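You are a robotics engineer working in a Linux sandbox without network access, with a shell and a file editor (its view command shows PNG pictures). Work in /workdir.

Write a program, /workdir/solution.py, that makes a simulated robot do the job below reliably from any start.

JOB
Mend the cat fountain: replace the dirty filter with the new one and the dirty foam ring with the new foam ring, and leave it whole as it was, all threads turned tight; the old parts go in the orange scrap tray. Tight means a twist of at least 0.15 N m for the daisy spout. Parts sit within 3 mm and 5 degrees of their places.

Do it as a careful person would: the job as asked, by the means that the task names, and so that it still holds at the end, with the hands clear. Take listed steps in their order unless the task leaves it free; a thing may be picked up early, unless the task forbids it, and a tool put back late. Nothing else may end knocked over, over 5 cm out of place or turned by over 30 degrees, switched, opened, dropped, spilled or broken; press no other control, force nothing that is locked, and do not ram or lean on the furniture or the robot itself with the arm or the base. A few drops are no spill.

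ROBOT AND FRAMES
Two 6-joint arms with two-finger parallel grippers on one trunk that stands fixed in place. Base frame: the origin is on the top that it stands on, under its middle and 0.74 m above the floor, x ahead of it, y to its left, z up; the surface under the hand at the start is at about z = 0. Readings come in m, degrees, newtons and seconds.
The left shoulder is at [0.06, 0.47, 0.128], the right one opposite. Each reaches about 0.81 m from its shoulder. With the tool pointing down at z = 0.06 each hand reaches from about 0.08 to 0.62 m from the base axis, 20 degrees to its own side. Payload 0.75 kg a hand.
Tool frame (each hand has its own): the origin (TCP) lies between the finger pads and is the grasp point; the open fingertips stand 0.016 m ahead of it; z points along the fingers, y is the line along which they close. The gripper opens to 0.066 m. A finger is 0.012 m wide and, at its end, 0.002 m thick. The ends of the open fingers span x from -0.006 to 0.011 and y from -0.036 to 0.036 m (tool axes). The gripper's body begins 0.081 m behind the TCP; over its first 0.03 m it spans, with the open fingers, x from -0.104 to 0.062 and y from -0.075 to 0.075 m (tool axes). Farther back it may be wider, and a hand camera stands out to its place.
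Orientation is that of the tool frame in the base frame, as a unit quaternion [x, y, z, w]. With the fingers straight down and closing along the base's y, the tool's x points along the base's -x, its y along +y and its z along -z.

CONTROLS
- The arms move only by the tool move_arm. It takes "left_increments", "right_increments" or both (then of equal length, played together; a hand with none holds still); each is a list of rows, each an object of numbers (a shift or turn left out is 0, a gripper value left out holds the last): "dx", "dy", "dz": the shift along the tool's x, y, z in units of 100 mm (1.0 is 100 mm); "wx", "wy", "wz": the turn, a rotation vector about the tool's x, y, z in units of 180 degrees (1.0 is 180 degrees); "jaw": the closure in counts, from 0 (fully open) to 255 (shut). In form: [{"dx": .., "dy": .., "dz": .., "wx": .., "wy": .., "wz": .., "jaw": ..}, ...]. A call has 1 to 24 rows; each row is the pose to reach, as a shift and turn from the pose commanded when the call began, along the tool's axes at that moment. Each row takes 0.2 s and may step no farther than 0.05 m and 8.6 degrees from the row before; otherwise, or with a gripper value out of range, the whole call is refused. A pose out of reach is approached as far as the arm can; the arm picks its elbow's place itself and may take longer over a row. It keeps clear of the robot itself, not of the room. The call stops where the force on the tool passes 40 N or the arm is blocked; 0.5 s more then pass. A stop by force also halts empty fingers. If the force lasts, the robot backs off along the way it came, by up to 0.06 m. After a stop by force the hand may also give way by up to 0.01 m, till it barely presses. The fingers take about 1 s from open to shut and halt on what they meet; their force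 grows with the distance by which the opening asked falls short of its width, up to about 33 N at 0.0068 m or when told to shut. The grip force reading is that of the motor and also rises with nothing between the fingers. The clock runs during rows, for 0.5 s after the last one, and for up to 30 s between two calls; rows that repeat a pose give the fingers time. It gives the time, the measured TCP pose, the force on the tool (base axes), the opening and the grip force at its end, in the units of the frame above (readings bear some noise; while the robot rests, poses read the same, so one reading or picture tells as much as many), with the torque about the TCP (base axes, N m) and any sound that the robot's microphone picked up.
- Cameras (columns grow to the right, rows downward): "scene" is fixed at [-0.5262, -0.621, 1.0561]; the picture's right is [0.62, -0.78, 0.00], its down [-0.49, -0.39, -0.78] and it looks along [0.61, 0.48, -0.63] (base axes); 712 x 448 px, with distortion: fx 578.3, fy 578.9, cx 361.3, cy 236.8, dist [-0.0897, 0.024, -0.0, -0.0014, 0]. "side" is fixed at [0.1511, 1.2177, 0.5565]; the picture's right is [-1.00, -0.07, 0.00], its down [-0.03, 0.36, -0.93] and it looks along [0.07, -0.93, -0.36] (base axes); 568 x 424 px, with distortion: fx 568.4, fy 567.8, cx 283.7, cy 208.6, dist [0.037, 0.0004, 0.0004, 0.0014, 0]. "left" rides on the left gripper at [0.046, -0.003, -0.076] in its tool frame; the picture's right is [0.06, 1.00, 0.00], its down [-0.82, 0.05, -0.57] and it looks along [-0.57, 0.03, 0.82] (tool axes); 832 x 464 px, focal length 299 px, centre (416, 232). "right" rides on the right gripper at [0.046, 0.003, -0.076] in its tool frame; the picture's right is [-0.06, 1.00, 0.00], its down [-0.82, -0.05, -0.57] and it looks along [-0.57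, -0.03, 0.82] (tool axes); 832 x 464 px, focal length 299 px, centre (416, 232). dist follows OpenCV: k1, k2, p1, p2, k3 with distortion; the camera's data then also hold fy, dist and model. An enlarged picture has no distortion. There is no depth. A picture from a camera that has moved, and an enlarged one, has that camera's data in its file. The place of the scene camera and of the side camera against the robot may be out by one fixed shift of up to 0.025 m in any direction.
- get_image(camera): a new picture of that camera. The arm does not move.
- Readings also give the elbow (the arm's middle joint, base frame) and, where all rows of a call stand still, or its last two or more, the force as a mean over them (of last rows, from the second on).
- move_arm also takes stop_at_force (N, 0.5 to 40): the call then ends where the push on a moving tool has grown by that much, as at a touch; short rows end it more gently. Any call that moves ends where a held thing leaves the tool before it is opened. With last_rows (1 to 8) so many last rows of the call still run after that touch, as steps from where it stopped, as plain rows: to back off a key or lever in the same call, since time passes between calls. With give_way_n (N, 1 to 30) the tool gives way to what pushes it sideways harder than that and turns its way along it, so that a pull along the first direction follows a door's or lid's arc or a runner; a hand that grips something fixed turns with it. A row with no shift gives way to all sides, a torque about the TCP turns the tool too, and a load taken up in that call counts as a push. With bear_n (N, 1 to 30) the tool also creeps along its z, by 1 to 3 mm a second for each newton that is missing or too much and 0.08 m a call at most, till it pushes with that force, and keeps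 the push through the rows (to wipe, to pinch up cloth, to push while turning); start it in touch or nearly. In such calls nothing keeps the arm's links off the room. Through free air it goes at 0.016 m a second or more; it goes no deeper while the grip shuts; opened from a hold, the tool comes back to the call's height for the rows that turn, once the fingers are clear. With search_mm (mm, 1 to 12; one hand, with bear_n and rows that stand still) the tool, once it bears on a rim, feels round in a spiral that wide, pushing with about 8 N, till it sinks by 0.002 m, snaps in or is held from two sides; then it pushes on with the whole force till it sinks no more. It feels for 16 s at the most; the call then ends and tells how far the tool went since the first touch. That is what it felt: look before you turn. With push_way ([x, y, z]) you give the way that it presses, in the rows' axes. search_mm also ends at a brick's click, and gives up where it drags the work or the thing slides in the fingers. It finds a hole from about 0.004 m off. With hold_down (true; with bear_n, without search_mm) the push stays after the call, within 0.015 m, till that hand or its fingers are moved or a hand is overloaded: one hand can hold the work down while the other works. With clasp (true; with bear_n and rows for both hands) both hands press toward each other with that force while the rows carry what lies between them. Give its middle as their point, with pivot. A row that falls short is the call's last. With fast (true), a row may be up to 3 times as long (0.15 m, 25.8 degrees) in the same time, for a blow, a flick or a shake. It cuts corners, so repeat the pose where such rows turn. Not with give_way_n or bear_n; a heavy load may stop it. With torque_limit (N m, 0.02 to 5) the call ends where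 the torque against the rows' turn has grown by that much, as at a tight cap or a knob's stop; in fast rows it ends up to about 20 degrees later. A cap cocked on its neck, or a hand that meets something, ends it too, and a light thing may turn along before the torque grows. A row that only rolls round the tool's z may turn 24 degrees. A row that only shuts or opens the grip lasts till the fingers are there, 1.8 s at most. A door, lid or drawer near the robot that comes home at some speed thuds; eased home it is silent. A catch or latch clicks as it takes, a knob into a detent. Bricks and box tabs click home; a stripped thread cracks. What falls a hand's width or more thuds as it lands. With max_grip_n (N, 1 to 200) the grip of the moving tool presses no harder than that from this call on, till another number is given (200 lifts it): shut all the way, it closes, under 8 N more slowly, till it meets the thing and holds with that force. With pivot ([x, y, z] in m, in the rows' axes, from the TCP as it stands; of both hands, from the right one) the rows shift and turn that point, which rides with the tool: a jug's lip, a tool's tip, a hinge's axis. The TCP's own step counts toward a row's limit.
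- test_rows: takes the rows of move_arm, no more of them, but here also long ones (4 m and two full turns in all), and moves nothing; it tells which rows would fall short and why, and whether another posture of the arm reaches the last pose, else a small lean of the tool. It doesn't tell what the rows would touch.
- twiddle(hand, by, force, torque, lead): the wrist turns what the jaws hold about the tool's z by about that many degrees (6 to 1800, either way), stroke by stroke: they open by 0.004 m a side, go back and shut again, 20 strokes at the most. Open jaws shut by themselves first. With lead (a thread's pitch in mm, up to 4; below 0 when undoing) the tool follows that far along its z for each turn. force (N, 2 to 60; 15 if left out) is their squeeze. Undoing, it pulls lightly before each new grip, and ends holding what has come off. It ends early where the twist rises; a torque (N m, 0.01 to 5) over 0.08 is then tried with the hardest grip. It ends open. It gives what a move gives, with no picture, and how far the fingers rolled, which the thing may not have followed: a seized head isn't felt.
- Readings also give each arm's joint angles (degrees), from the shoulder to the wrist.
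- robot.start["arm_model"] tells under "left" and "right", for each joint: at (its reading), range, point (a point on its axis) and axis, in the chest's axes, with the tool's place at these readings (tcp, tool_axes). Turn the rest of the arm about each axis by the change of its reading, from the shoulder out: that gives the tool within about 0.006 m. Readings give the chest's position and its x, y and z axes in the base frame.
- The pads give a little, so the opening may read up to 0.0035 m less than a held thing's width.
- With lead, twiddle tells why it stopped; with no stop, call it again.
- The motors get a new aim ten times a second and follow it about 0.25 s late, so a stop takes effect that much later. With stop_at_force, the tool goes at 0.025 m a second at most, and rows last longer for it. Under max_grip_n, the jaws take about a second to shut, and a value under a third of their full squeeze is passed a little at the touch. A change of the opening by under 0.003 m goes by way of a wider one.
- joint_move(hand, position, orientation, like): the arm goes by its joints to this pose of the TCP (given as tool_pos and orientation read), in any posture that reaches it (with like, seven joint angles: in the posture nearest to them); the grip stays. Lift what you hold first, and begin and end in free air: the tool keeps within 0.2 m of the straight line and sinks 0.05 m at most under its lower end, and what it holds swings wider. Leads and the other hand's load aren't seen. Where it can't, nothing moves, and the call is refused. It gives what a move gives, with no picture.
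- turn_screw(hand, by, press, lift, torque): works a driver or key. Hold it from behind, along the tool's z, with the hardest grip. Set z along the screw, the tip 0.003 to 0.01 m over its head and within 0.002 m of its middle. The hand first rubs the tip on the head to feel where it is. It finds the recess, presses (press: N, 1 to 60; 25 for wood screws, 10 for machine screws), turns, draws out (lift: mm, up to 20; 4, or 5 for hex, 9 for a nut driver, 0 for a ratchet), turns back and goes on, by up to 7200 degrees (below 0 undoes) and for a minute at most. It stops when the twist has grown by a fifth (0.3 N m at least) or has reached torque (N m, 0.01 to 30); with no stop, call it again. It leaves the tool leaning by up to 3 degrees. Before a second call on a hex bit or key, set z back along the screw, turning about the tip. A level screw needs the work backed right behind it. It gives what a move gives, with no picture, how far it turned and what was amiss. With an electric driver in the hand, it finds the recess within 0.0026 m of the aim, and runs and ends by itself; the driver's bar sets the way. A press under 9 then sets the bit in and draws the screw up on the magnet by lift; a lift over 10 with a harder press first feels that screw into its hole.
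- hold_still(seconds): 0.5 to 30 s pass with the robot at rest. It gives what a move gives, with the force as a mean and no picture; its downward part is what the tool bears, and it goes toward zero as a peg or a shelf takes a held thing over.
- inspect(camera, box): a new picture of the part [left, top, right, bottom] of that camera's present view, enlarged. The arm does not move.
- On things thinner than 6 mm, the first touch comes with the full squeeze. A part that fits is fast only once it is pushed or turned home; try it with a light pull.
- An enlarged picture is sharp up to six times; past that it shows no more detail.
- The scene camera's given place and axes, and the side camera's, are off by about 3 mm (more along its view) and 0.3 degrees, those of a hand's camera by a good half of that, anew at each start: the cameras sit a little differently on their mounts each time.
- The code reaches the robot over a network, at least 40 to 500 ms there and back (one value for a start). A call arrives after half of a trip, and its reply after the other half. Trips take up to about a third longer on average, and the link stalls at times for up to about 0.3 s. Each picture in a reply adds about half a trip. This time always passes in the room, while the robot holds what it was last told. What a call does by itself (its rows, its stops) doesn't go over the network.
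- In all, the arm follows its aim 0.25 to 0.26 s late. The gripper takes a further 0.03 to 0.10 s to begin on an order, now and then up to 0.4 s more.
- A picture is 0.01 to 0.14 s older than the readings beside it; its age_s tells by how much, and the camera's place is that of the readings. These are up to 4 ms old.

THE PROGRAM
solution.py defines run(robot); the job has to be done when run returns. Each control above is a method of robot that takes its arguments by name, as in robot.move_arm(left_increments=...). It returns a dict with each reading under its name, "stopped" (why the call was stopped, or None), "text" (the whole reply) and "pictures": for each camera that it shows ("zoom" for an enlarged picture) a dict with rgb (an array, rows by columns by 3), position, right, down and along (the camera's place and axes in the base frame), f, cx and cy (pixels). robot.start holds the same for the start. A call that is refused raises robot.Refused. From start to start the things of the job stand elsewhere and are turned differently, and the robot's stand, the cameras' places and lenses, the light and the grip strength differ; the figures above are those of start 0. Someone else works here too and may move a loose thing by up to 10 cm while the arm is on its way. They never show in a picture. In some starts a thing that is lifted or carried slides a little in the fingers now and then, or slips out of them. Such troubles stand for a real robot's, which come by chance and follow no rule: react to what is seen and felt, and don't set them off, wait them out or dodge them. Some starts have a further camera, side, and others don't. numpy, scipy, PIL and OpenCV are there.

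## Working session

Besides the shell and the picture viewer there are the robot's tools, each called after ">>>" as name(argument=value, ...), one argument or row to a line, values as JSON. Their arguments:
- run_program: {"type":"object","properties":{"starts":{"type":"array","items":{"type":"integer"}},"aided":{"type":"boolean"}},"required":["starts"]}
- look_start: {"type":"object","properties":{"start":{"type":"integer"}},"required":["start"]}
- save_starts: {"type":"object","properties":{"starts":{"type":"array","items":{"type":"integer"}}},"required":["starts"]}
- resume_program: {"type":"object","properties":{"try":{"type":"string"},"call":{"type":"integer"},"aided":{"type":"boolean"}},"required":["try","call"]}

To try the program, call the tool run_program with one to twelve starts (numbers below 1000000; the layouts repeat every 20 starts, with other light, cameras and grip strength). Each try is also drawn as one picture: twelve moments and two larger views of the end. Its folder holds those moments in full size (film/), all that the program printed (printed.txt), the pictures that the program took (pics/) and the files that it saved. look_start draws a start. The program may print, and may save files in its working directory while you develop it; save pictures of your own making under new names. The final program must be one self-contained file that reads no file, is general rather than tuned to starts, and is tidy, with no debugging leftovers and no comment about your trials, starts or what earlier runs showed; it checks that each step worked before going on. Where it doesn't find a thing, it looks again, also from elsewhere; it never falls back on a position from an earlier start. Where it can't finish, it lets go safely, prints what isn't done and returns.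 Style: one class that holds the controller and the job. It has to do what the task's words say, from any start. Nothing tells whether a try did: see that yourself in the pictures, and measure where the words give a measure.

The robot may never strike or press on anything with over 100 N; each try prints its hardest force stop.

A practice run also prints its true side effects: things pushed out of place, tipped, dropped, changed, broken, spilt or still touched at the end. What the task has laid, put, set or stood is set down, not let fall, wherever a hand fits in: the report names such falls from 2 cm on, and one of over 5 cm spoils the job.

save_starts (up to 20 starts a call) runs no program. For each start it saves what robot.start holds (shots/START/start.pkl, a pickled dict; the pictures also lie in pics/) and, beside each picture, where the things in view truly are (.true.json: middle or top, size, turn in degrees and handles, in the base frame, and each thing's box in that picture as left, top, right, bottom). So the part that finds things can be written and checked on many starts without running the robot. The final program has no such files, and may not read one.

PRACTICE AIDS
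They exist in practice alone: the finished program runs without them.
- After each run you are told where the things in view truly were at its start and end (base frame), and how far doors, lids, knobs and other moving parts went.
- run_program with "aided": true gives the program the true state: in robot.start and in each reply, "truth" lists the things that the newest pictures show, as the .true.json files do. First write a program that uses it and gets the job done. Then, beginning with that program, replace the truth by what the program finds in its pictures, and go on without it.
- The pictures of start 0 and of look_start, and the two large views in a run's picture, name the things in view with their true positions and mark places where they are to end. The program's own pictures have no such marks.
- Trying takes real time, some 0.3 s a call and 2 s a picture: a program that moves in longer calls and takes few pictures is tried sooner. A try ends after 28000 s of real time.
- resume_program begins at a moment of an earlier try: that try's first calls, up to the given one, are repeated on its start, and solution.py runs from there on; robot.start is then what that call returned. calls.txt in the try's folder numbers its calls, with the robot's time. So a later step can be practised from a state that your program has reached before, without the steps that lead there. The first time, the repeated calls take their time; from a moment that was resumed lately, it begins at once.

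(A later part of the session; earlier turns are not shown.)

>>> run_program(
  starts=[3],
  aided=true,
)

```text
start 3: the program ran to its end; ended at 72 s after 77 calls; force stops 2, the hardest at 135 N; side effects: none; picture: runs/003_start3/film.png
truly, at the start (base frame, m): cat fountain middle [0.238, 0.094, 0.047], turned -87.0 degrees; new foam ring middle [0.076, 0.19, 0.009], turned -86.0 degrees; new filter middle [0.068, 0.289, 0.007], turned -86.0 degrees; drinking dish middle [0.238, 0.094, 0.084], turned -87.0 degrees; daisy spout middle [0.238, 0.094, 0.111], turned -87.0 degrees; orange scrap tray top [0.21, -0.26, 0.004], turned -90.0 degrees; leaflet middle [0.54, 0.017, 0.133], turned -102.0 degrees; orange scrap tray middle [0.21, -0.26, 0.013], turned -90.0 degrees; small scrubbing brush middle [0.579, 0.503, 0.042], turned -75.0 degrees
truly, at the end (base frame, m): cat fountain middle [0.238, 0.094, 0.047], turned -87.0 degrees; new foam ring middle [0.076, 0.19, 0.009], turned -86.0 degrees; new filter middle [0.068, 0.289, 0.007], turned -86.0 degrees; drinking dish middle [0.238, 0.094, 0.084], turned -87.0 degrees; daisy spout middle [0.238, 0.094, 0.111], turned -87.0 degrees; orange scrap tray top [0.21, -0.26, 0.004], turned -90.0 degrees; leaflet middle [0.54, 0.017, 0.133], turned -102.0 degrees; orange scrap tray middle [0.21, -0.26, 0.013], turned -90.0 degrees
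deg [0.7 0.4 0.1] F [-2.2, 5.3, -6.4] M [-0.29, -0.1, 0.0] gap 0.0661 0.2 q [64.7, 11.4, 0.0, 80.0, 0.1, 89.4, 0.1]
2 1 t 62.4 p [0.2372 0.0945 0.2053] p-cmd mm [-0.8  0.5 -2.7] deg [0.7 0.4 0.1] F [-2.5, 2.2, -5.2] M [-0.27, -0.13, -0.03] gap 0.0661 0.0 q [64.6, 11.4, 0.0, 79.7, 0.1, 89.7, 0.1]
2 1 t 63.2 p [0.2375 0.0947 0.208 ] p-cmd mm [-0.5  0.7 -2. ] deg [ 0.7  0.4 -0. ] F [-3.5, 7.1, -6.0] M [-0.28, -0.08, 0.02] gap 0.0661 0.1 q [64.6, 11.4, 0.0, 79.1, 0.1, 90.2, -0.1]
2 -1 t 64.0 p [0.2377 0.0946 0.2083] p-cmd mm [-0.3  0.6  0.3] deg [ 0.5  0.4 -0. ] F [-0.5, -2.2, -0.7] M [0.27, 0.19, 0.03] gap 0.0661 0.2 q [64.6, 11.4, 0.0, 79.1, 0.1, 90.2, -0.1]
2 -1 t 64.8 p [0.2382 0.0937 0.2082] p-cmd mm [ 0.2 -0.3  2.2] deg [ 0.3  0.2 -0. ] F [3.0, -6.2, 5.4] M [0.18, 0.03, -0.03] gap 0.0661 0.0 q [64.6, 11.4, 0.0, 79.1, 0.1, 89.9, -0.1]
2 -1 t 65.7 p [0.2384 0.0929 0.2073] p-cmd mm [ 0.4 -1.1  3.3] deg [-0.1  0.1 -0. ] F [3.5, -7.4, 6.9] M [0.02, -0.07, -0.02] gap 0.0661 0.1 q [64.6, 11.4, 0.0, 79.3, 0.1, 89.4, -0.1]
2 -1 t 66.5 p [0.2382 0.0932 0.2046] p-cmd mm [ 0.2 -0.8  2.6] deg [ 0.1  0.1 -0. ] F [3.7, -8.2, 5.4] M [0.28, 0.17, -0.05] gap 0.0661 0.0 q [64.6, 11.4, 0.0, 79.8, 0.1, 89.0, -0.1]
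2 -1 t 67.3 p [0.2381 0.0937 0.2022] p-cmd mm [ 0.1 -0.3  2.2] deg [ 0.3  0.2 -0. ] F [3.6, -8.5, 5.0] M [0.25, 0.18, -0.03] gap 0.0661 0.0 q [64.6, 11.4, 0.0, 80.3, 0.1, 88.7, -0.1]
2 -1 t 68.2 p [0.2384 0.0937 0.2014] p-cmd mm [ 0.4 -0.3  3.4] deg [ 0.1  0.2 -0. ] F [2.9, -6.9, 5.2] M [0.27, 0.12, -0.03] gap 0.0661 0.1 q [64.6, 11.4, 0.0, 80.4, 0.1, 88.5, -0.1]
2 -1 t 69.0 p [0.2384 0.0933 0.1993] p-cmd mm [ 0.4 -0.7  3.3] deg [ 0.1  0.1 -0. ] F [2.8, -6.9, 5.7] M [0.26, 0.17, -0.07] gap 0.0661 0.0 q [64.6, 11.4, 0.0, 80.8, 0.1, 88.0, -0.1]
2 -1 t 69.8 p [0.2385 0.0934 0.1975] p-cmd mm [ 0.5 -0.6  3.5] deg [ 0.1  0.1 -0. ] F [2.8, -7.1, 6.0] M [0.27, 0.21, -0.01] gap 0.0661 0.1 q [64.6, 11.3, 0.0, 81.1, 0.1, 87.6, -0.1]
2 1 t 70.7 p [0.2385 0.0934 0.1974] p-cmd mm [ 0.5 -0.6  1.4] deg [ 0.1  0.1 -0. ] F [0.9, -3.8, 1.5] M [-0.15, -0.05, -0.02] gap 0.0661 0.1 q [64.6, 11.3, 0.0, 81.2, 0.1, 87.6, -0.1]
2 1 t 71.5 p [0.238  0.0945 0.1976] p-cmd mm [ 0.   0.5 -0.4] deg [ 0.3  0.2 -0. ] F [-2.9, 6.1, -5.5] M [-0.29, -0.1, -0.02] gap 0.0661 0.0 q [64.6, 11.3, 0.0, 81.2, 0.1, 87.9, -0.1]
2 1 t 72.3 p [0.238  0.0949 0.1989] p-cmd mm [ 0.   0.9 -1.1] deg [ 0.3  0.3 -0. ] F [-3.6, 6.4, -7.0] M [-0.27, -0.15, -0.04] gap 0.0661 0.0 q [64.6, 11.3, 0.0, 81.0, 0.1, 88.2, -0.1]
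```

```bash
cd /workdir; ls runs/003_start3; cut -c1-200 runs/003_start3/printed.txt | head -50
```

```text
calls.txt
film
film.png
log.pkl
pics
printed.txt
solution.py
/workdir/runs/003_start3 ['.link', 'solution.py', 'printed.txt', 'pics']
0 t 3.2 p [0.2164 0.1417 0.241 ] p-cmd mm [-0.2  2.5  1. ] deg [ 0.4 -0.4  0.7] F [-3.1, 8.8, -3.5] M [0.28, 0.15, 0.04] gap 0.0661 0.1 q [64.8, 1.0, 0.0, 86.4, -0.5, 92.9, 0.7]
stopped: stopped in row 5 (right hand): the force on the tool passed its limit at 135 N (the readings are from after the stop) (hand on the other arm); the commanded pose is now the measured one
1 t 4.8 p [0.2381 0.109  0.267 ] p-cmd mm [0. 0. 0.] deg [0. 0. 0.] F [6.8, -14.9, 12.6] M [-0.39, -0.19, -0.04] gap 0.0661 0.1 q [64.1, 20.0, 0.0, 56.2, -0.9, 117.5, 2.1]
2 t 6.7 p [0.2461 0.0942 0.2155] p-cmd mm [ 8.1  0.2 25.5] deg [-4.  -2.4  2.6] F [9.9, -12.2, 28.3] M [-1.36, -0.41, 0.6] gap 0.0661 0.1 q [63.9, 8.5, 0.0, 81.7, -0.4, 85.2, 1.8]
3 t 8.6 p [0.2038 0.1679 0.1756] p-cmd mm [ 0.   1.6 -4.4] deg [ 0.9  0.5 -0.3] F [5.5, -11.6, 2.3] M [0.34, 0.1, 0.02] gap 0.0661 0.0 q [64.5, -3.1, 0.0, 103.7, 0.1, 80.4, -0.5]
4 t 11.0 p [0.182  0.1247 0.2018] p-cmd mm [-1.5  5.7  1.8] deg [-0.1  0.1 -0.3] F [-3.7, 10.8, -6.0] M [-0.34, -0.03, -0.03] gap 0.0661 0.0 q [70.5, 1.5, 0.0, 93.2, 0.2, 85.3, 45.4]
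5 t 13.5 p [0.1781 0.0832 0.2016] p-cmd mm [-2.   5.1  1.6] deg [ 0.1  0.1 -0.2] F [-3.4, 12.6, -6.1] M [-0.29, 0.01, -0.02] gap 0.0661 0.1 q [73.0, 8.9, 0.0, 83.8, 0.2, 87.4, 88.1]
6 t 15.3 p [0.2341 0.0974 0.2214] p-cmd mm [-3.9  3.4  1.4] deg [-0. -0. -1.] F [-8.8, 11.2, -5.6] M [-0.18, -0.34, 0.05] gap 0.0661 0.0 q [56.0, 13.7, 0.0, 75.6, 19.0, 97.2, 71.5]
stopped: stopped in row 13 (left hand): the arm was blocked (hand on the other arm); the commanded pose is now the measured one
7 t 18.7 p [0.2691 0.1473 0.2058] p-cmd mm [0. 0. 0.] deg [0. 0. 0.] F [-6.7, 10.7, -5.2] M [-0.16, -0.22, -0.02] gap 0.0661 0.1 q [55.1, 9.9, 0.0, 82.0, 3.8, 95.5, 5.6]
stopped: stopped in row 6 (left hand): the arm was blocked (hand on the other arm); the commanded pose is now the measured one
8 t 20.6 p [0.2969 0.1612 0.215 ] p-cmd mm [0. 0. 0.] deg [0. 0. 0.] F [2.3, -1.8, 1.4] M [0.16, 0.04, 0.08] gap 0.0661 0.0 q [54.2, 12.7, 0.0, 76.5, -3.3, 100.9, -10.2]
9 t 23.0 p [0.1534 0.2733 0.1987] p-cmd mm [ 1.  -1.5 -1.3] deg [ 0.2 -0.1  0.2] F [5.3, -8.3, 4.0] M [0.32, 0.04, -0.02] gap 0.0661 0.0 q [64.8, -26.6, 0.0, 121.2, -0.2, 85.5, 0.3]
10 t 24.8 p [0.1291 0.3196 0.2004] p-cmd mm [-1.9 -0.4  0.4] deg [-0.3 -0.5  0.3] F [-0.2, -6.1, 6.6] M [0.32, 0.05, 0.06] gap 0.0661 0.0 q [66.6, -52.7, 0.0, 136.9, -1.1, 75.4, 2.2]
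11 t 26.9 p [0.1712 0.2315 0.3005] p-cmd mm [-2.6  1.9  0.5] deg [-0.8 -0.6  0.2] F [-3.5, 8.3, -7.9] M [-0.29, -0.13, -0.01] gap 0.0661 0.0 q [65.2, -17.3, 0.0, 94.2, -0.2, 102.2, 0.6]
stopped: stopped in row 5 (left hand): the force on the tool passed its limit at 40 N (the readings are from after the stop) (hand on the other arm); the commanded pose is now the measured one
12 t 29.1 p [0.2242 0.1177 0.2481] p-cmd mm [0. 0. 0.] deg [0. 0. 0.] F [-3.4, 5.9, -5.8] M [-0.27, -0.1, 0.01] gap 0.0661 0.1 q [65.0, 20.1, 0.0, 60.8, 0.0, 118.6, 1.1]
13 t 30.9 p [0.2387 0.0938 0.1645] p-cmd mm [ 0.7 -0.2 -5.5] deg [1.2 0.4 0.1] F [5.3, -14.6, 2.5] M [0.3, 0.03, -0.02] gap 0.0661 0.1 q [64.6, 12.8, 0.0, 85.5, -0.1, 83.1, 0.0]
 t 32.3 p [0.2385 0.0944 0.1911] p-cmd mm [ 0.5  0.4 -8.9] deg [1.4 0.6 0.1] F [0.2, 0.3, -7.0] M [-0.26, -0.2, 0.0] gap 0.0661 0.1 q [64.6, 12.3, 0.0, 81.1, -0.1, 88.3, 0.0]
0 1 t 33.1 p [0.2398 0.0945 0.1921] p-cmd mm [-0.2  0.5 -7.9] deg [1.2 0.6 0.1] F [-1.2, 0.3, -6.7] M [-0.25, -0.21, 0.02] gap 0.0661 0.1 q [64.4, 12.3, 0.0, 80.9, 0.0, 88.3, -0.1]
0 1 t 34.0 p [0.2405 0.0948 0.1936] p-cmd mm [-1.5  0.8 -6.4] deg [ 1.3  0.5 -0. ] F [-3.4, 6.1, -8.5] M [0.01, -0.11, -0.03] gap 0.0661 0.0 q [64.3, 12.2, 0.0, 80.7, 0.0, 88.5, -0.5]
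0 1 t 34.8 p [0.241  0.0953 0.1944] p-cmd mm [-3.   1.3 -5.6] deg [ 1.3  0.7 -0.4] F [-6.9, 8.3, -10.9] M [0.16, -0.12, -0.11] gap 0.0661 0.0 q [64.2, 12.2, 0.0, 80.6, 0.1, 88.6, -1.0]
0 1 t 35.6 p [0.2415 0.0953 0.1953] p-cmd mm [-4.5  1.3 -4.7] deg [ 1.2  0.8 -0.8] F [-7.9, 12.1, -12.3] M [0.3, -0.11, -0.17] gap 0.0661 0.0 q [64.1, 12.2, 0.0, 80.4, 0.1, 88.9, -1.5]
0 1 t 36.5 p [0.2425 0.0954 0.1963] p-cmd mm [-5.5  1.4 -3.7] deg [ 1.2  0.8 -1.3] F [-10.3, 13.2, -13.8] M [0.51, -0.07, -0.27] gap 0.0661 0.0 q [63.9, 12.2, 0.0, 80.2, 0.2, 89.0, -2.1]
0 -1 t 37.3 p [0.2426 0.0952 0.1966] p-cmd mm [-3.4  1.2 -3.4] deg [ 1.2  0.8 -1.3] F [-4.1, 4.3, -5.6] M [0.44, -0.07, -0.34] gap 0.0661 0.0 q [63.9, 12.2, 0.0, 80.1, 0.2, 89.0, -2.1]
0 -1 t 38.1 p [0.2426 0.095  0.1968] p-cmd mm [-1.4  1.  -3.2] deg [ 1.   0.7 -1.3] F [-1.0, 0.0, -3.0] M [0.53, -0.03, -0.31] gap 0.0661 0.0 q [63.9, 12.2, 0.0, 80.1, 0.2, 89.0, -2.0]
0 -1 t 39.0 p [0.2416 0.0939 0.1969] p-cmd mm [-0.4 -0.1 -3.1] deg [ 0.9  0.6 -0.6] F [1.4, -5.4, 1.4] M [0.4, 0.04, -0.2] gap 0.0661 0.2 q [64.1, 12.2, 0.0, 80.1, 0.2, 88.9, -1.3]
0 -1 t 39.8 p [0.2416 0.0939 0.1964] p-cmd mm [ 1.6 -0.1 -3.6] deg [ 0.8  0.6 -0.2] F [5.5, -11.3, 4.4] M [0.22, 0.18, -0.06] gap 0.0661 0.0 q [64.2, 12.2, 0.0, 80.2, 0.2, 88.7, -0.7]
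0 -1 t 40.6 p [0.2401 0.0934 0.1959] p-cmd mm [ 2.1 -0.6 -4.1] deg [0.9 0.6 0.2] F [7.5, -12.0, 4.1] M [0.25, 0.22, -0.03] gap 0.0661 0.1 q [64.4, 12.2, 0.0, 80.3, 0.2, 88.7, -0.1]
0 -1 t 41.5 p [0.2387 0.0932 0.195 ] p-cmd mm [ 2.7 -0.8 -5. ] deg [1.  0.6 0.2] F [8.0, -13.8, 4.0] M [0.19, 0.2, -0.02] gap 0.0661 0.0 q [64.6, 12.2, 0.0, 80.5, 0.1, 88.6, 0.1]
0 -1 t 42.3 p [0.2367 0.0935 0.1941] p-cmd mm [ 2.7 -0.5 -5.9] deg [1.1 0.7 0.2] F [8.1, -14.4, 3.9] M [0.25, 0.22, 0.03] gap 0.0661 0.0 q [64.8, 12.1, 0.0, 80.8, 0.1, 88.5, 0.3]
0 -1 t 43.1 p [0.2339 0.0934 0.1943] p-cmd mm [ 1.9 -0.6 -5.7] deg [1.1 0.7 0.2] F [7.7, -14.5, 4.2] M [0.26, 0.2, -0.02] gap 0.0661 0.1 q [65.1, 11.9, 0.0, 81.1, 0.1, 88.4, 0.7]
0 1 t 44.0 p [0.2339 0.0935 0.1944] p-cmd mm [-0.1 -0.5 -5.6] deg [1.1 0.7 0.2] F [2.7, -4.4, -2.0] M [0.03, 0.07, 0.02] gap 0.0661 0.1 q [65.1, 11.8, 0.0, 81.1, 0.1, 88.4, 0.7]
0 1 t 44.9 p [0.2351 0.0939 0.1945] p-cmd mm [-0.9 -0.1 -5.5] deg [1.1 0.7 0.1] F [-0.7, 0.2, -4.4] M [-0.1, 0.03, 0.04] gap 0.0661 0.0 q [65.0, 11.8, 0.0, 81.1, 0.1, 88.4, 0.4]
0 1 t 45.7 p [0.2362 0.0946 0.195 ] p-cmd mm [-1.8  0.6 -5. ] deg [1.  0.6 0.1] F [-0.2, -1.8, -1.6] M [0.06, 0.15, 0.03] gap 0.0661 0.1 q [64.8, 11.8, 0.0, 81.1, 0.1, 88.4, 0.2]
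1 1 t 46.5 p [0.2378 0.0952 0.195 ] p-cmd mm [-0.2 -0.8 -5. ] deg [1.  0.6 0.1] F [1.4, -7.2, 0.6] M [0.1, 0.13, 0.05] gap 0.0661 0.0 q [64.6, 11.8, 0.0, 81.0, 0.1, 88.4, 0.0]
1 1 t 47.3 p [0.2385 0.096  0.1945] p-cmd mm [ 0.5 -2.  -5.5] deg [1.1 0.7 0.1] F [5.4, -14.6, 4.4] M [0.25, 0.16, 0.04] gap 0.0661 0.1 q [64.4, 11.7, 0.0, 81.2, 0.1, 88.4, -0.1]
1 1 t 48.1 p [0.238  0.0976 0.195 ] p-cmd mm [ 0.  -2.4 -5. ] deg [1.1 0.7 0.1] F [6.6, -15.1, 5.2] M [0.25, 0.21, -0.02] gap 0.0661 0.1 q [64.4, 11.4, 0.0, 81.6, 0.1, 88.4, -0.2]
1 1 t 49.1 p [0.2379 0.0999 0.1946] p-cmd mm [-0.1 -2.1 -5.4] deg [1.1 0.7 0.1] F [6.1, -15.9, 3.9] M [0.24, 0.21, 0.03] gap 0.0661 0.1 q [64.2, 11.0, 0.0, 82.2, 0.1, 88.1, -0.3]
1 1 t 49.9 p [0.2385 0.1017 0.1943] p-cmd mm [ 0.5 -2.3 -5.7] deg [1.1 0.7 0.1] F [6.3, -14.7, 4.1] M [0.22, 0.2, 0.05] gap 0.0661 0.0 q [64.1, 10.7, 0.0, 82.7, 0.1, 87.9, -0.5]
1 -1 t 50.7 p [0.2385 0.1018 0.1944] p-cmd mm [ 0.5 -0.2 -5.6] deg [1.1 0.7 0.1] F [1.2, -3.2, -3.2] M [-0.08, -0.02, 0.0] gap 0.0661 0.1 q [64.1, 10.7, 0.0, 82.7, 0.1, 87.9, -0.5]
1 -1 t 51.5 p [0.2386 0.1017 0.1946] p-cmd mm [ 0.6  1.7 -5.4] deg [1.1 0.7 0.1] F [1.0, 0.7, -3.9] M [-0.01, 0.04, -0.03] gap 0.0661 0.1 q [64.1, 10.6, 0.0, 82.7, 0.1, 87.9, -0.5]
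1 -1 t 52.4 p [0.239  0.0996 0.1978] p-cmd mm [ 1.   1.6 -2.2] deg [0.5 0.4 0.2] F [-3.1, 6.5, -5.9] M [-0.29, -0.11, -0.03] gap 0.0661 0.0 q [64.1, 10.6, 0.0, 82.1, 0.1, 87.9, -0.3]
1 -1 t 53.2 p [0.2392 0.0982 0.2009] p-cmd mm [1.2 2.2 0.9] deg [0.1 0.2 0.2] F [-2.8, 9.7, -6.0] M [-0.32, -0.09, 0.0] gap 0.0661 0.1 q [64.2, 10.6, 0.0, 81.5, 0.1, 88.1, -0.3]
1 -1 t 54.0 p [0.2386 0.0968 0.203 ] p-cmd mm [0.6 2.8 3. ] deg [-0.1  0.1  0.1] F [-4.7, 12.2, -6.6] M [-0.3, -0.14, -0.02] gap 0.0661 0.0 q [64.4, 10.6, 0.0, 81.1, 0.1, 88.3, -0.2]
1 -1 t 54.9 p [0.2385 0.0954 0.2048] p-cmd mm [0.5 3.4 4.8] deg [-0.3 -0.1  0.1] F [-5.5, 13.6, -6.3] M [-0.34, -0.12, -0.04] gap 0.0661 0.1 q [64.5, 10.7, 0.0, 80.7, 0.1, 88.4, -0.1]
1 -1 t 55.7 p [0.2381 0.0936 0.2049] p-cmd mm [0.1 3.6 4.9] deg [-0.3 -0.1  0.1] F [-5.9, 12.9, -5.6] M [-0.42, -0.2, -0.05] gap 0.0661 0.0 q [64.6, 11.0, 0.0, 80.2, 0.1, 88.5, 0.0]
1 -1 t 56.5 p [0.2384 0.0912 0.206 ] p-cmd mm [0.4 3.2 6. ] deg [-0.3 -0.1  0.1] F [-5.8, 14.7, -6.7] M [-0.41, -0.22, -0.05] gap 0.0661 0.0 q [64.7, 11.4, 0.0, 79.5, 0.1, 88.8, 0.1]
1 1 t 57.3 p [0.2384 0.0911 0.2061] p-cmd mm [0.4 1.1 6.1] deg [-0.4 -0.   0.1] F [-2.5, 6.4, -1.8] M [-0.28, -0.14, -0.06] gap 0.0661 0.0 q [64.7, 11.4, 0.0, 79.5, 0.1, 88.8, 0.1]
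```

```bash
cd /workdir; cat > dev/sheet.py <<'E'
import sys,cv2,numpy as np,glob
def sheet(files,out,cols=3,w=660):
    ims=[]
    for f in files:
        i=cv2.imread(f); h=int(w*464/832); s=min(w/i.shape[1],h/i.shape[0]); i=cv2.resize(i,None,fx=s,fy=s,interpolation=cv2.INTER_AREA)
        t=np.zeros((h,w,3),np.uint8); t[:min(h,i.shape[0]),:min(w,i.shape[1])]=i[:h,:w]
        cv2.putText(t,f.split('/')[-1][:-4],(5,h-8),0,0.6,(0,255,255),2); ims.append(t)
    while len(ims)%cols: ims.append(ims[0]*0)
    cv2.imwrite(out,np.vstack([np.hstack(ims[i:i+cols]) for i in range(0,len(ims),cols)]))
if __name__=='__main__':
    sheet(sys.argv[3:],'/workdir/my/f.png',int(sys.argv[1]),int(sys.argv[2]))
E
python3 dev/sheet.py 4 480 $(ls runs/003_start3/pics/*_left.png | tail -14)
```

```text
(no output)
```

View /workdir/my/f.png

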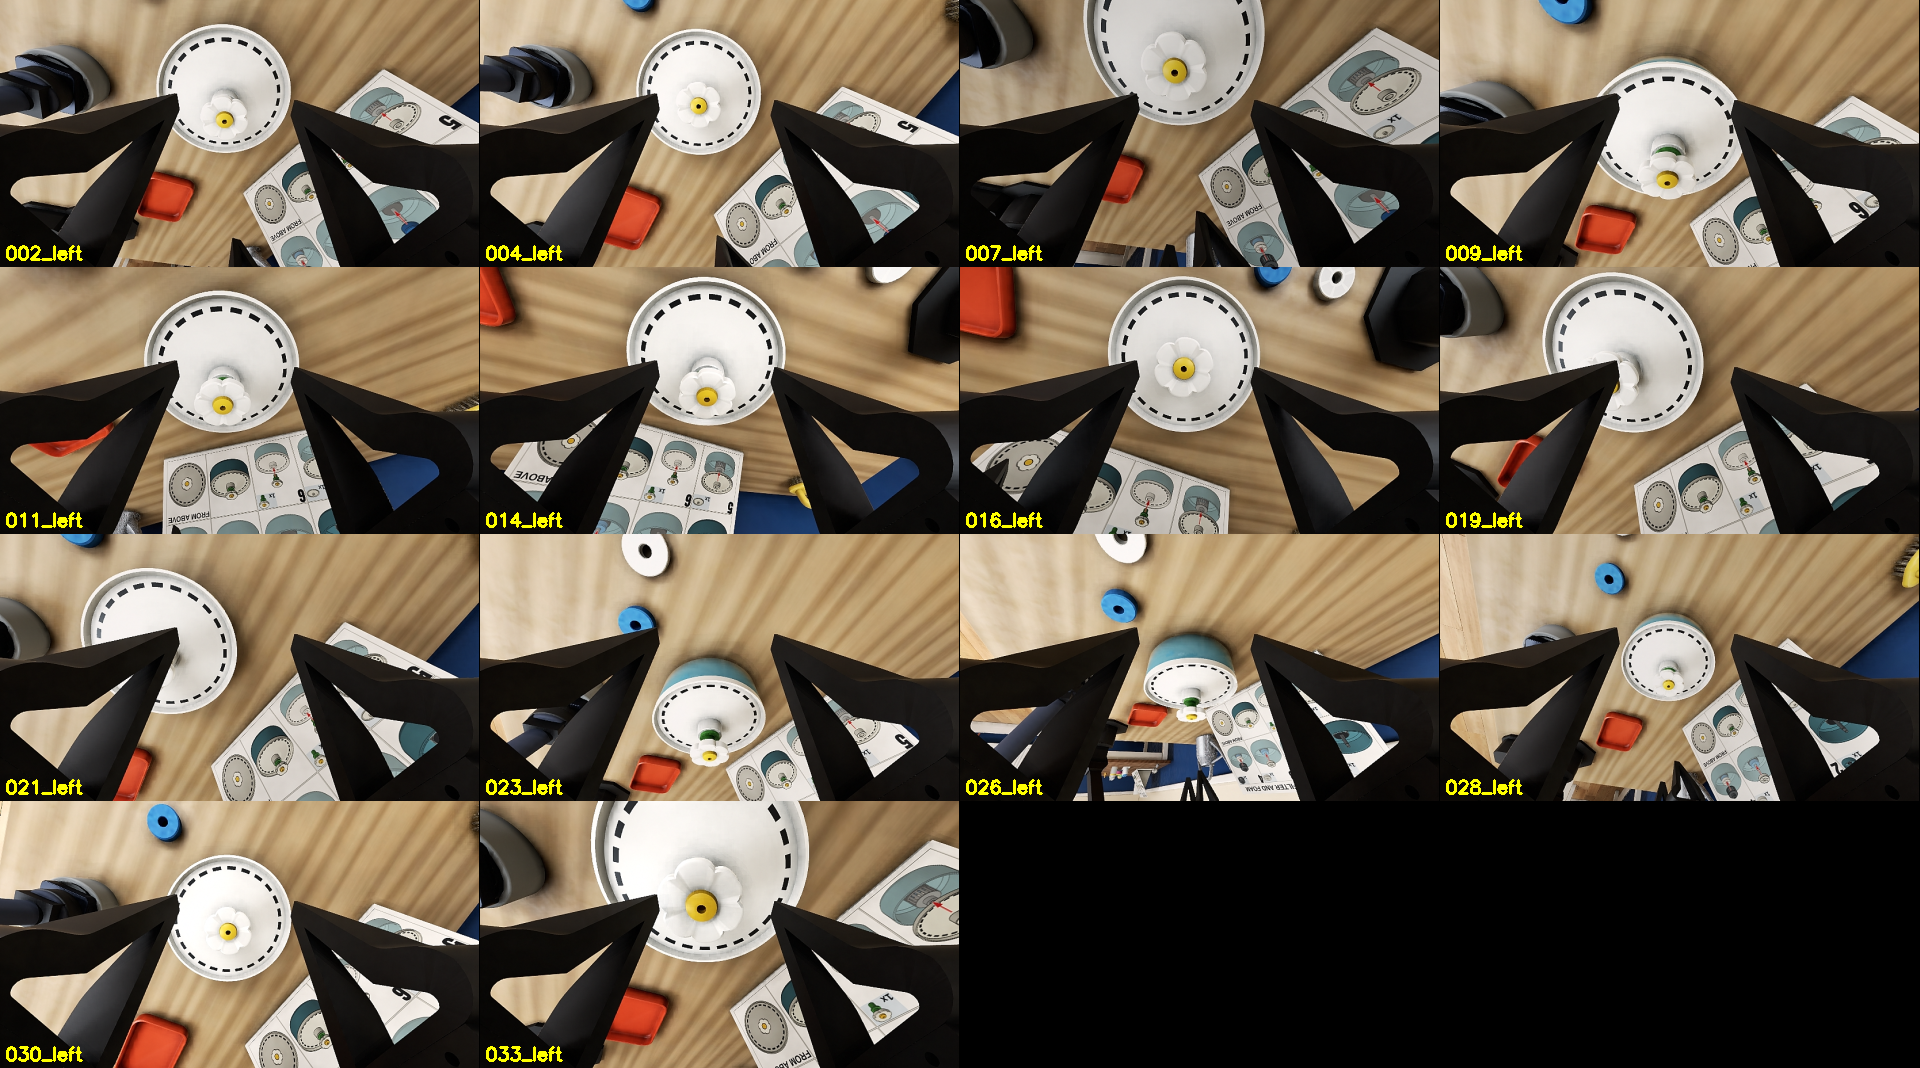

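```bash
cd /workdir/dev; cat > an.py <<'E'
import numpy as np, cv2, pickle
from scipy.spatial.transform import Rotation as Rot
from scipy.optimize import least_squares
np.set_printoptions(precision=4,suppress=True,linewidth=170)
def load(run):
    import glob
    L=pickle.load(open(glob.glob(f'/workdir/runs/{run}*/log.pkl')[0],'rb'))
    for e in L:
        for p in e['pictures'].values(): p['rgb']=cv2.imdecode(p['rgb'],1)
    return L
def pose(e,h): return np.array(e[h+'_tool_pos']),Rot.from_quat(e[h+'_orientation']).as_matrix()
J=[0,1,3,4,5,6]
class Arm:
    def __init__(s,m,chest):
        s.at=np.radians(np.array(m['at'])[J]); s.pt=np.array(m['point'])[J]+chest; s.ax=np.array(m['axis'])[J]; s.ax/=np.linalg.norm(s.ax,axis=1)[:,None]
        s.tcp=np.array(m['tcp'])+chest; s.R=Rot.from_matrix(np.array(m['tool_axes']).T).as_matrix()
    def fk(s,q,full=False):
        R=np.eye(3); t=np.zeros(3); A=[];P=[]
        for i in range(6):
            A.append(R@s.ax[i]); P.append(R@s.pt[i]+t)
            r=Rot.from_rotvec(s.ax[i]*(q[i]-s.at[i])).as_matrix()
            t=t+R@(s.pt[i]-r@s.pt[i]); R=R@r
        if full: return R@s.tcp+t,R@s.R,np.array(A),np.array(P)
        return R@s.tcp+t,R@s.R
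    def ik(s,p,R,q):
        q=q.copy()
        for i in range(20):
            a,B,A,P=s.fk(q,True); Jm=np.vstack([np.cross(A,a-P).T,A.T])
            e=np.r_[p-a,Rot.from_matrix(R@B.T).as_rotvec()]
            q+=np.linalg.solve(Jm,e)
            if abs(e).max()<1e-7: break
        return q
def joints(e,h): return np.radians(np.array(e[h+'_joint angles'])[J])
E
cat > a1.py <<'E'
from an import *
L=load('003'); h='left'
arm=Arm(L[0]['arm_model'][h],np.array([0,0,0.128]))
print(L[0]['arm_model'][h])
for e in L:
    if e['call']!='move_arm': continue
    q=joints(e,h); p,R=pose(e,h); a,B=arm.fk(q)
    qc=arm.ik(*e['cmd'][h],q); qm=arm.ik(p,R,q)
    print(np.round((a-p)*1e3,1),np.round(np.degrees(qm),2),np.round(np.degrees(qm-qc),2),e[h+'_ft_force'])
E
python3 a1.py | cut -c1-170
```

```text
{'at': [25.48, -0.11, 0.0, 79.54, 0.0, 101.17, 25.48], 'range': [[-175.0, 175.0], [-104.0, 70.0], [0.0, 0.0], [2.0, 178.0], [-175.0, 175.0], [-105.0, 126.0], [-175.0, 175
[-0.1  0.1 -0.1] [64.82  0.99 86.38 -0.55 92.89  0.74] [ 0.16 -0.3   0.18 -0.54  0.34  0.79] [-3.1, 8.8, -3.5]
[ 0.3 -0.1  0.1] [ 64.18  19.95  56.31  -1.   117.45   2.23] [-0.49 -7.34  5.18 -1.   -4.18  2.28] [6.8, -14.9, 12.6]
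[-0.4 -0.2  0.3] [63.89  8.53 81.72 -0.51 85.21  1.81] [-0.77 -2.68 -1.08 -0.51 -0.82  1.85] [9.9, -12.2, 28.3]
[-0.  -0.2  0.3] [ 64.48  -3.08 103.75   0.09  80.41  -0.51] [-0.18  0.54  0.24  0.1   0.24 -0.46] [5.5, -11.6, 2.3]
[-0.3 -0.4  0.3] [70.44  1.45 93.32  0.19 85.24 45.43] [-0.16 -1.15  1.08  0.16  0.04 -0.47] [-3.7, 10.8, -6.0]
[-0.4 -0.3 -0.2] [72.96  8.88 83.78  0.14 87.48 88.09] [ 0.02 -0.99  1.05  0.09  0.08 -0.14] [-3.4, 12.6, -6.1]
[-0.4 -0.2 -0. ] [55.95 13.73 75.55 18.97 97.27 71.6 ] [ 0.23 -0.84  0.94 -0.1   0.11 -0.75] [-8.8, 11.2, -5.6]
[ 0.1 -0.2 -0. ] [55.1   9.87 82.04  3.78 95.51  5.59] [ -3.62   7.26 -10.19   3.82  10.31  51.58] [-6.7, 10.7, -5.2]
[-0.2 -0.2  0.5] [ 54.19  12.74  76.55  -3.36 100.9  -10.25] [-13.    -0.64   1.22   9.46   1.61  48.46] [2.3, -1.8, 1.4]
[-0.1 -0.1  0.5] [ 64.77 -26.54 121.25  -0.2   85.47   0.32] [ 0.11  0.45 -0.08 -0.19 -0.25  0.37] [5.3, -8.3, 4.0]
[ 0.1 -0.2 -0. ] [ 66.71 -52.73 136.9   -1.19  75.45   2.31] [ 2.05 -0.44  0.17 -1.19 -0.15  2.37] [-0.2, -6.1, 6.6]
[-0.3 -0.1  0. ] [ 65.16 -17.3   94.2   -0.22 102.19   0.64] [ 0.5  -1.12  0.91 -0.21 -0.75  0.69] [-3.5, 8.3, -7.9]
[ 0.  -0.   0.4] [ 65.06  20.08  60.91  -0.13 118.51   1.02] [  0.4  -20.79  22.73  -0.12 -12.48   1.07] [-3.4, 5.9, -5.8]
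[ 0.3 -0.1 -0.1] [64.65 12.73 85.58 -0.13 83.04  0.1 ] [-0.02  1.11 -0.5  -0.13  0.68  0.15] [5.3, -14.6, 2.5]
[ 0.1  0.1 -0. ] [64.62 12.25 81.16 -0.1  88.2   0.07] [-0.04  1.14  0.13 -0.1   0.29  0.11] [0.2, 0.3, -7.0]
[ 0.1 -0.2 -0. ] [64.4  12.18 81.07  0.02 88.14 -0.17] [-0.02  0.9   0.27  0.03  0.17  0.13] [-1.2, 0.3, -6.7]
[ 0.1 -0.1  0.2] [64.34 12.21 80.73 -0.08 88.5  -0.38] [ 0.17  0.75  0.18 -0.07  0.46  0.16] [-3.4, 6.1, -8.5]
[-0.1 -0.5 -0. ] [64.18 12.18 80.62  0.07 88.68 -0.96] [ 0.26  0.55  0.31  0.08  0.57 -0.17] [-6.9, 8.3, -10.9]
[-0.1  0.1  0.1] [64.07 12.17 80.46  0.16 88.79 -1.48] [ 0.4   0.37  0.4   0.17  0.61 -0.45] [-7.9, 12.1, -12.3]
[0.1 0.1 0.2] [63.95 12.24 80.18  0.15 89.01 -2.12] [ 0.52  0.25  0.37  0.16  0.76 -0.84] [-10.3, 13.2, -13.8]
[0.2 0.  0.4] [63.95 12.28 80.06  0.15 89.08 -2.12] [ 0.27  0.47  0.    0.16  0.9  -1.08] [-4.1, 4.3, -5.6]
[0.2 0.2 0.2] [63.94 12.2  80.13  0.19 88.94 -2.03] [ 0.02  0.57 -0.18  0.2   0.83 -1.24] [-1.0, 0.0, -3.0]
[0.  0.4 0.1] [64.15 12.24 80.05  0.14 88.87 -1.15] [-0.02  0.79 -0.5   0.15  0.83 -0.6 ] [1.4, -5.4, 1.4]
[-0.5 -0.2  0. ] [64.13 12.14 80.3   0.18 88.58 -0.75] [-0.28  0.86 -0.5   0.19  0.61 -0.46] [5.5, -11.3, 4.4]
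[-0.5 -0.   0. ] [64.36 12.21 80.29  0.16 88.67 -0.11] [-0.3   1.1  -0.75  0.16  0.76 -0.06] [7.5, -12.0, 4.1]
[-0.2  0.  -0.1] [64.59 12.18 80.51  0.06 88.54  0.12] [-0.32  1.24 -0.76  0.07  0.7  -0.08] [8.0, -13.8, 4.0]
[ 0.1 -0.1 -0. ] [64.79 12.03 80.89  0.13 88.4   0.32] [-0.37  1.26 -0.61  0.13  0.63 -0.14] [8.1, -14.4, 3.9]
[ 0.5  0.  -0.3] [65.14 11.81 81.16  0.14 88.35  0.67] [-0.27  1.2  -0.57  0.14  0.64 -0.04] [7.7, -14.5, 4.2]
[0.4 0.  0.3] [65.14 11.79 81.17  0.14 88.37  0.66] [-0.03  1.02 -0.33  0.14  0.59  0.21] [2.7, -4.4, -2.0]
[-0.1 -0.1  0.2] [64.96 11.82 81.11  0.13 88.4   0.4 ] [ 0.05  0.88 -0.16  0.14  0.56  0.19] [-0.7, 0.2, -4.4]
[ 0.1 -0.2 -0.3] [64.82 11.71 81.16  0.07 88.35  0.25] [0.15 0.6  0.13 0.07 0.45 0.3 ] [-0.2, -1.8, -1.6]
[-0.  -0.5  0.2] [64.58 11.74 81.12  0.06 88.37  0.02] [ 0.04  0.99 -0.41  0.07  0.6   0.18] [1.4, -7.2, 0.6]
[0.2 0.1 0.4] [64.42 11.73 81.24  0.12 88.36 -0.15] [-0.    1.34 -0.79  0.13  0.73  0.14] [5.4, -14.6, 4.4]
[-0.1  0.2 -0. ] [64.39 11.39 81.61  0.12 88.32 -0.18] [ 0.08  1.36 -0.91  0.12  0.83  0.23] [6.6, -15.1, 5.2]
[0.6 0.  0.2] [64.26 10.98 82.26  0.12 88.09 -0.3 ] [ 0.08  1.3  -0.74  0.12  0.72  0.22] [6.1, -15.9, 3.9]
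[-0.1 -0.1  0. ] [64.08 10.71 82.69  0.11 87.93 -0.49] [ 0.02  1.39 -0.8   0.12  0.69  0.16] [6.3, -14.7, 4.1]
[-0.1 -0.2 -0.1] [64.08 10.69 82.69  0.11 87.94 -0.49] [-0.11  1.01 -0.31  0.12  0.57  0.03] [1.2, -3.2, -3.2]
[-0.2  0.   0.4] [64.07 10.72 82.62  0.11 87.99 -0.5 ] [-0.24  0.68  0.1   0.12  0.49 -0.1 ] [1.0, 0.7, -3.9]
[0.4 0.1 0.3] [64.15 10.63 82.12  0.1  87.91 -0.32] [-0.27  0.24  0.09  0.11  0.28 -0.04] [-3.1, 6.5, -5.9]
[ 0.2 -0.2  0.4] [64.2  10.59 81.59  0.12 88.07 -0.27] [-0.34 -0.16  0.05  0.12  0.3  -0.1 ] [-2.8, 9.7, -6.0]
[-0.2 -0.1  0.4] [64.38 10.59 81.18  0.09 88.22 -0.19] [-0.29 -0.52  0.14  0.1   0.31 -0.14] [-4.7, 12.2, -6.6]
[-0.2 -0.1 -0.1] [64.48 10.65 80.75  0.07 88.33 -0.08] [-0.3  -0.82  0.22  0.07  0.28 -0.15] [-5.5, 13.6, -6.3]
[ 0.3 -0.3  0.3] [64.64 10.94 80.33  0.07 88.46  0.07] [-0.26 -0.89  0.31  0.07  0.27 -0.11] [-5.9, 12.9, -5.6]
[ 0.2 -0.  -0.1] [64.74 11.4  79.49  0.07 88.85  0.12] [-0.27 -0.8  -0.03  0.07  0.51 -0.18] [-5.8, 14.7, -6.7]
[ 0.2  0.1 -0.2] [64.7  11.37 79.5   0.16 88.79  0.08] [-0.19 -0.46 -0.52  0.17  0.6  -0.11] [-2.5, 6.4, -1.8]
[0.1 0.  0.2] [64.72 11.46 79.66  0.09 88.88  0.09] [-0.06 -0.02 -0.88  0.1   0.83  0.02] [2.2, -6.2, 5.3]
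[ 0.  -0.3 -0. ] [64.69 11.42 80.16  0.08 88.82  0.07] [ 0.03  0.31 -0.87  0.09  0.91  0.11] [2.4, -7.1, 5.1]
[-0.3 -0.6  0.1] [64.64 11.4  80.22  0.08 88.79  0.07] [-0.02  0.3  -0.45  0.09  0.51  0.12] [-1.0, -1.2, -0.7]
[-0.3 -0.4 -0. ] [64.63 11.39 80.21  0.11 89.06  0.06] [-0.03  0.31 -0.1   0.11  0.4   0.11] [-3.7, 5.6, -5.8]
[-0.4 -0.3  0.1] [64.64 11.39 80.04  0.07 89.39  0.08] [-0.02  0.31  0.1   0.08  0.35  0.12] [-2.2, 5.3, -6.4]
[ 0.4  0.5 -0.4] [64.7  11.46 79.55  0.07 89.81  0.07] [ 0.03  0.39 -0.02  0.08  0.4   0.12] [-2.5, 2.2, -5.2]
[ 0.3 -0.1  0. ] [64.65 11.44 79.05  0.07 90.32 -0.07] [-0.02  0.37 -0.13  0.08  0.52 -0.03] [-3.5, 7.1, -6.0]
[ 0.1  0.  -0.3] [64.61 11.36 79.1   0.11 90.19 -0.11] [-0.05  0.29 -0.46  0.11  0.77 -0.06] [-0.5, -2.2, -0.7]
[ 0.1 -0.  -0.2] [64.61 11.39 79.08  0.08 89.93 -0.11] [-0.05  0.31 -0.85  0.09  0.89 -0.06] [3.0, -6.2, 5.4]
[ 0.3 -0.2 -0.3] [64.63 11.27 79.43  0.09 89.3  -0.09] [-0.03  0.18 -0.88  0.1   0.64 -0.04] [3.5, -7.4, 6.9]
[ 0.3 -0.1 -0.2] [64.66 11.31 79.88  0.06 88.96 -0.07] [-0.01  0.22 -0.8   0.06  0.68 -0.02] [3.7, -8.2, 5.4]
[ 0.1  0.1 -0.5] [64.63 11.4  80.21  0.08 88.79 -0.1 ] [-0.04  0.29 -0.83  0.09  0.89 -0.05] [3.6, -8.5, 5.0]
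[-0.  -0.2 -0.2] [64.57 11.32 80.47  0.12 88.45 -0.15] [-0.09  0.2  -0.92  0.12  0.92 -0.11] [2.9, -6.9, 5.2]
[ 0.1 -0.1 -0.2] [64.63 11.34 80.85  0.06 87.96 -0.1 ] [-0.04  0.2  -0.91  0.06  0.8  -0.05] [2.8, -6.9, 5.7]
[ 0.  -0.3  0.8] [64.61 11.35 81.18  0.06 87.62 -0.12] [-0.06  0.18 -0.92  0.06  0.84 -0.07] [2.8, -7.1, 6.0]
[-0.1  0.   0.4] [64.61 11.35 81.2   0.06 87.6  -0.12] [-0.06  0.2  -0.55  0.06  0.44 -0.07] [0.9, -3.8, 1.5]
[-0.1 -0.1  0.2] [64.59 11.28 81.25  0.08 87.87 -0.13] [-0.07  0.16 -0.14  0.09  0.34 -0.09] [-2.9, 6.1, -5.5]
[-0.2 -0.3 -0.1] [64.54 11.27 81.03  0.14 88.2  -0.19] [-0.12  0.16 -0.01  0.15  0.3  -0.14] [-3.6, 6.4, -7.0]
```

```bash
cd /workdir/dev; cat > a2.py <<'E'
from an import *
def dashes(rgb):
    g=cv2.cvtColor(rgb,cv2.COLOR_RGB2GRAY).astype(np.float32)
    bg=cv2.morphologyEx(g,cv2.MORPH_CLOSE,np.ones((21,21)))
    m=((g<0.6*bg)&(bg>140)).astype(np.uint8)
    n,lab,st,ce=cv2.connectedComponentsWithStats(m)
    mn=rgb.min(2); out=[]
    for i in range(1,n):
        x,y,w,h,a=st[i]
        if not 8<a<500 or x<3 or y<3 or x+w>828 or y+h>460: continue
        sl=np.s_[max(0,y-4):y+h+4,max(0,x-4):x+w+4]
        k=(lab[sl]==i).astype(np.uint8); d1=cv2.dilate(k,np.ones((3,3)))>0; d2=cv2.dilate(k,np.ones((7,7)))>0
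        ring=mn[sl][d2&~(cv2.dilate(k,np.ones((5,5)))>0)]
        if np.percentile(ring,3)<0.65*np.median(g[sl][d2&~d1]) : continue
        wgt=np.clip(np.median(g[sl][d2&~d1])-g[sl],0,None)*d1
        yy,xx=np.mgrid[sl]; 
        if yy.shape!=wgt.shape: continue
        out.append([(wgt*xx).sum()/wgt.sum(),(wgt*yy).sum()/wgt.sum()])
    return np.array(out)
def fit_dash(p,c,r=0.075,z=0.08,N=24,verbose=False):
    D=dashes(p['rgb'])+0.5
    Rc=np.array([p['right'],p['down'],p['along']]); Rc=Rot.from_matrix(Rc).as_matrix()
    rays=np.c_[(D-[p['cx'],p['cy']])/p['f'],np.ones(len(D))]@Rc
    X=p['position']+rays*((z-p['position'][2])/rays[:,2])[:,None]
    best=None
    for dx in np.arange(-.04,.04,.003):
        for dy in np.arange(-.04,.04,.003):
            e=abs(np.linalg.norm(X[:,:2]-c[:2]-[dx,dy],axis=1)-r); sc=np.maximum(0,1-e/0.008).sum()
            if best is None or sc>best[0]: best=(sc,c[:2]+[dx,dy],e<0.008)
    _,c2,inl=best; D=D[inl]; X=X[inl]
    a=np.arctan2(*(X[:,:2]-c2).T[::-1]); 
    if verbose: print(np.round(np.degrees(np.diff(np.sort(a))),1), np.linalg.norm(X[:,:2]-c2,axis=1).mean())
    ph=np.angle(np.exp(1j*N*a).mean())/N; k=np.round((a-ph)*N/2/np.pi); a=ph+k*2*np.pi/N
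    return D,a,Rc
if __name__=='__main__':
    L=load('003'); h='left'; c=np.array([0.238,0.094,0])
    for e in L:
        if e['call']!='get_image': continue
        p=e['pictures'][h]
        D,a,Rc=fit_dash(p,c,verbose=True)
        P=np.c_[c[0]+0.075*np.cos(a),c[1]+0.075*np.sin(a),np.full(len(a),0.08)]
        def res(x):
            Y=(P-p['position']-x[:3])@Rot.from_rotvec(x[3:]).as_matrix()@Rc.T
            return (Y[:,:2]/Y[:,2:]*p['f']+[p['cx'],p['cy']]-D).ravel()
        s=least_squares(res,np.zeros(6),loss='soft_l1',f_scale=0.5)
        print(len(a),np.round(s.x[:3]*1e3,1),np.round(np.degrees(s.x[3:]),2),np.sqrt((s.fun**2).mean()).round(2),np.degrees(joints(e,h)))
E
python3 a2.py
```

```text
[ 15.1 126.8  14.6  15.1  15.4  15.6  15.9  15.8  15.9  15.8  15.8  15.6  15.9  15.7  15.5] 0.07669509734977456Traceback (most recent call last):
  File "/workdir/dev/a2.py", line 46, in <module>
    print(len(a),np.round(s.x[:3]*1e3,1),np.round(np.degrees(s.x[3:]),2),np.sqrt((s.fun**2).mean()).round(2),np.degrees(joints(e,h)))
                                                                                                                        ~~~~~~^^^^^
  File "/workdir/dev/an.py", line 33, in joints
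    def joints(e,h): return np.radians(np.array(e[h+'_joint angles'])[J])
                                                ~^^^^^^^^^^^^^^^^^^^
KeyError: 'left_joint angles'
```

View /workdir/runs/003_start3/pics/009_left.png

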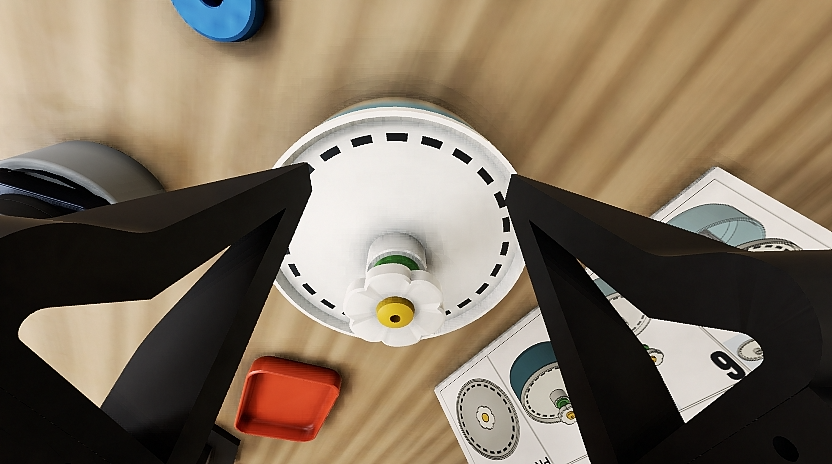

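```bash
cd /workdir/dev; python3 - <<'E'
import re
s=open('an.py').read()
s=s.replace("""    return L
""","""    last={}
    for e in L:
        if 'left_tool_pos' in e: last={k:v for k,v in e.items() if k.startswith(('left_','right_'))}
        else: e.update(last)
    return L
""",1)
open('an.py','w').write(s)
E
sed -i 's/verbose=True)/verbose=False)/' a2.py; python3 a2.py; python3 -c "
from an import *
L=load('003')
for e in L[:8]:
    if e['call']=='get_image':
        print(e['text'],[k for k in e if not k.startswith(('left_','right_'))]); p=e['pictures']['left']; P,R=pose(e,'left'); print(R.T@(p['position']-P), np.array([p['right'],p['down'],p['along']])@R)
"
```

```text
16 [ 7.7 -3.8 -8.3] [ 2.89 -1.11  0.05] 0.06 [64.8  1.  86.4 -0.5 92.9  0.7]
21 [ 6.8 -0.4 -8.9] [ 2.37 -0.46 -0.02] 0.04 [ 64.1  20.   56.2  -0.9 117.5   2.1]
15 [ 5.9 -0.5 -7. ] [ 3.14 -1.31  1.68] 0.04 [63.9  8.5 81.7 -0.4 85.2  1.8]
11 [ 5.2 -6.5 -4.5] [ 2.34 -0.69  0.54] 0.92 [ 64.5  -3.1 103.7   0.1  80.4  -0.5]
19 [10.2 -3.9 -7.8] [ 2.61 -1.42  0.64] 0.7 [70.5  1.5 93.2  0.2 85.3 45.4]
20 [13.3  0.5 -8.4] [ 2.57 -1.2   0.28] 0.39 [73.   8.9 83.8  0.2 87.4 88.1]
18 [  2.9   4.3 -12.1] [ 1.97 -0.97 -0.42] 0.03 [56.  13.7 75.6 19.  97.2 71.5]
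16 [ 1.3 -0.2 -7.3] [ 2.76 -0.49 -0.29] 0.06 [55.1  9.9 82.   3.8 95.5  5.6]
16 [-0.1 -0.8 -6.6] [ 2.89 -0.17 -0.35] 0.05 [ 54.2  12.7  76.5  -3.3 100.9 -10.2]
14 [  9.5  -8.7 -10.3] [ 0.72 -0.3  -0.85] 3.16 [ 64.8 -26.6 121.2  -0.2  85.5   0.3]
13 [20.9  1.  -5.6] [-0.83  2.12 -1.69] 2.55 [ 66.6 -52.7 136.9  -1.1  75.4   2.2]
14 [-15.8  20.8 -39.2] [-5.33 -4.46  2.09] 2.81 [ 65.2 -17.3  94.2  -0.2 102.2   0.6]
22 [ 6.8 -1.3 -9.6] [ 2.32 -0.25  0.13] 0.04 [ 65.   20.1  60.8   0.  118.6   1.1]
13 [ 7.3 -0.7 -3.7] [ 2.96 -1.01  0.35] 0.05 [64.6 12.8 85.5 -0.1 83.1  0. ]
taken ['stopped', 'text', 'taken', 'truth', 'call', 'kw', 'cmd', 'pictures']
[ 0.0475 -0.0036 -0.0758] [[ 0.0591  0.9983  0.    ]
 [-0.8157  0.0483 -0.5765]
 [-0.5755  0.034   0.8171]]
taken ['stopped', 'text', 'taken', 'truth', 'call', 'kw', 'cmd', 'pictures']
[ 0.0474 -0.0026 -0.0744] [[ 0.0611  0.9982  0.0004]
 [-0.8181  0.0504 -0.5729]
 [-0.5719  0.0348  0.8197]]
taken ['stopped', 'text', 'taken', 'truth', 'call', 'kw', 'cmd', 'pictures']
[ 0.0475 -0.003  -0.0761] [[ 0.0614  0.9981  0.0006]
 [-0.8158  0.0506 -0.5761]
 [-0.5751  0.0348  0.8174]]
```

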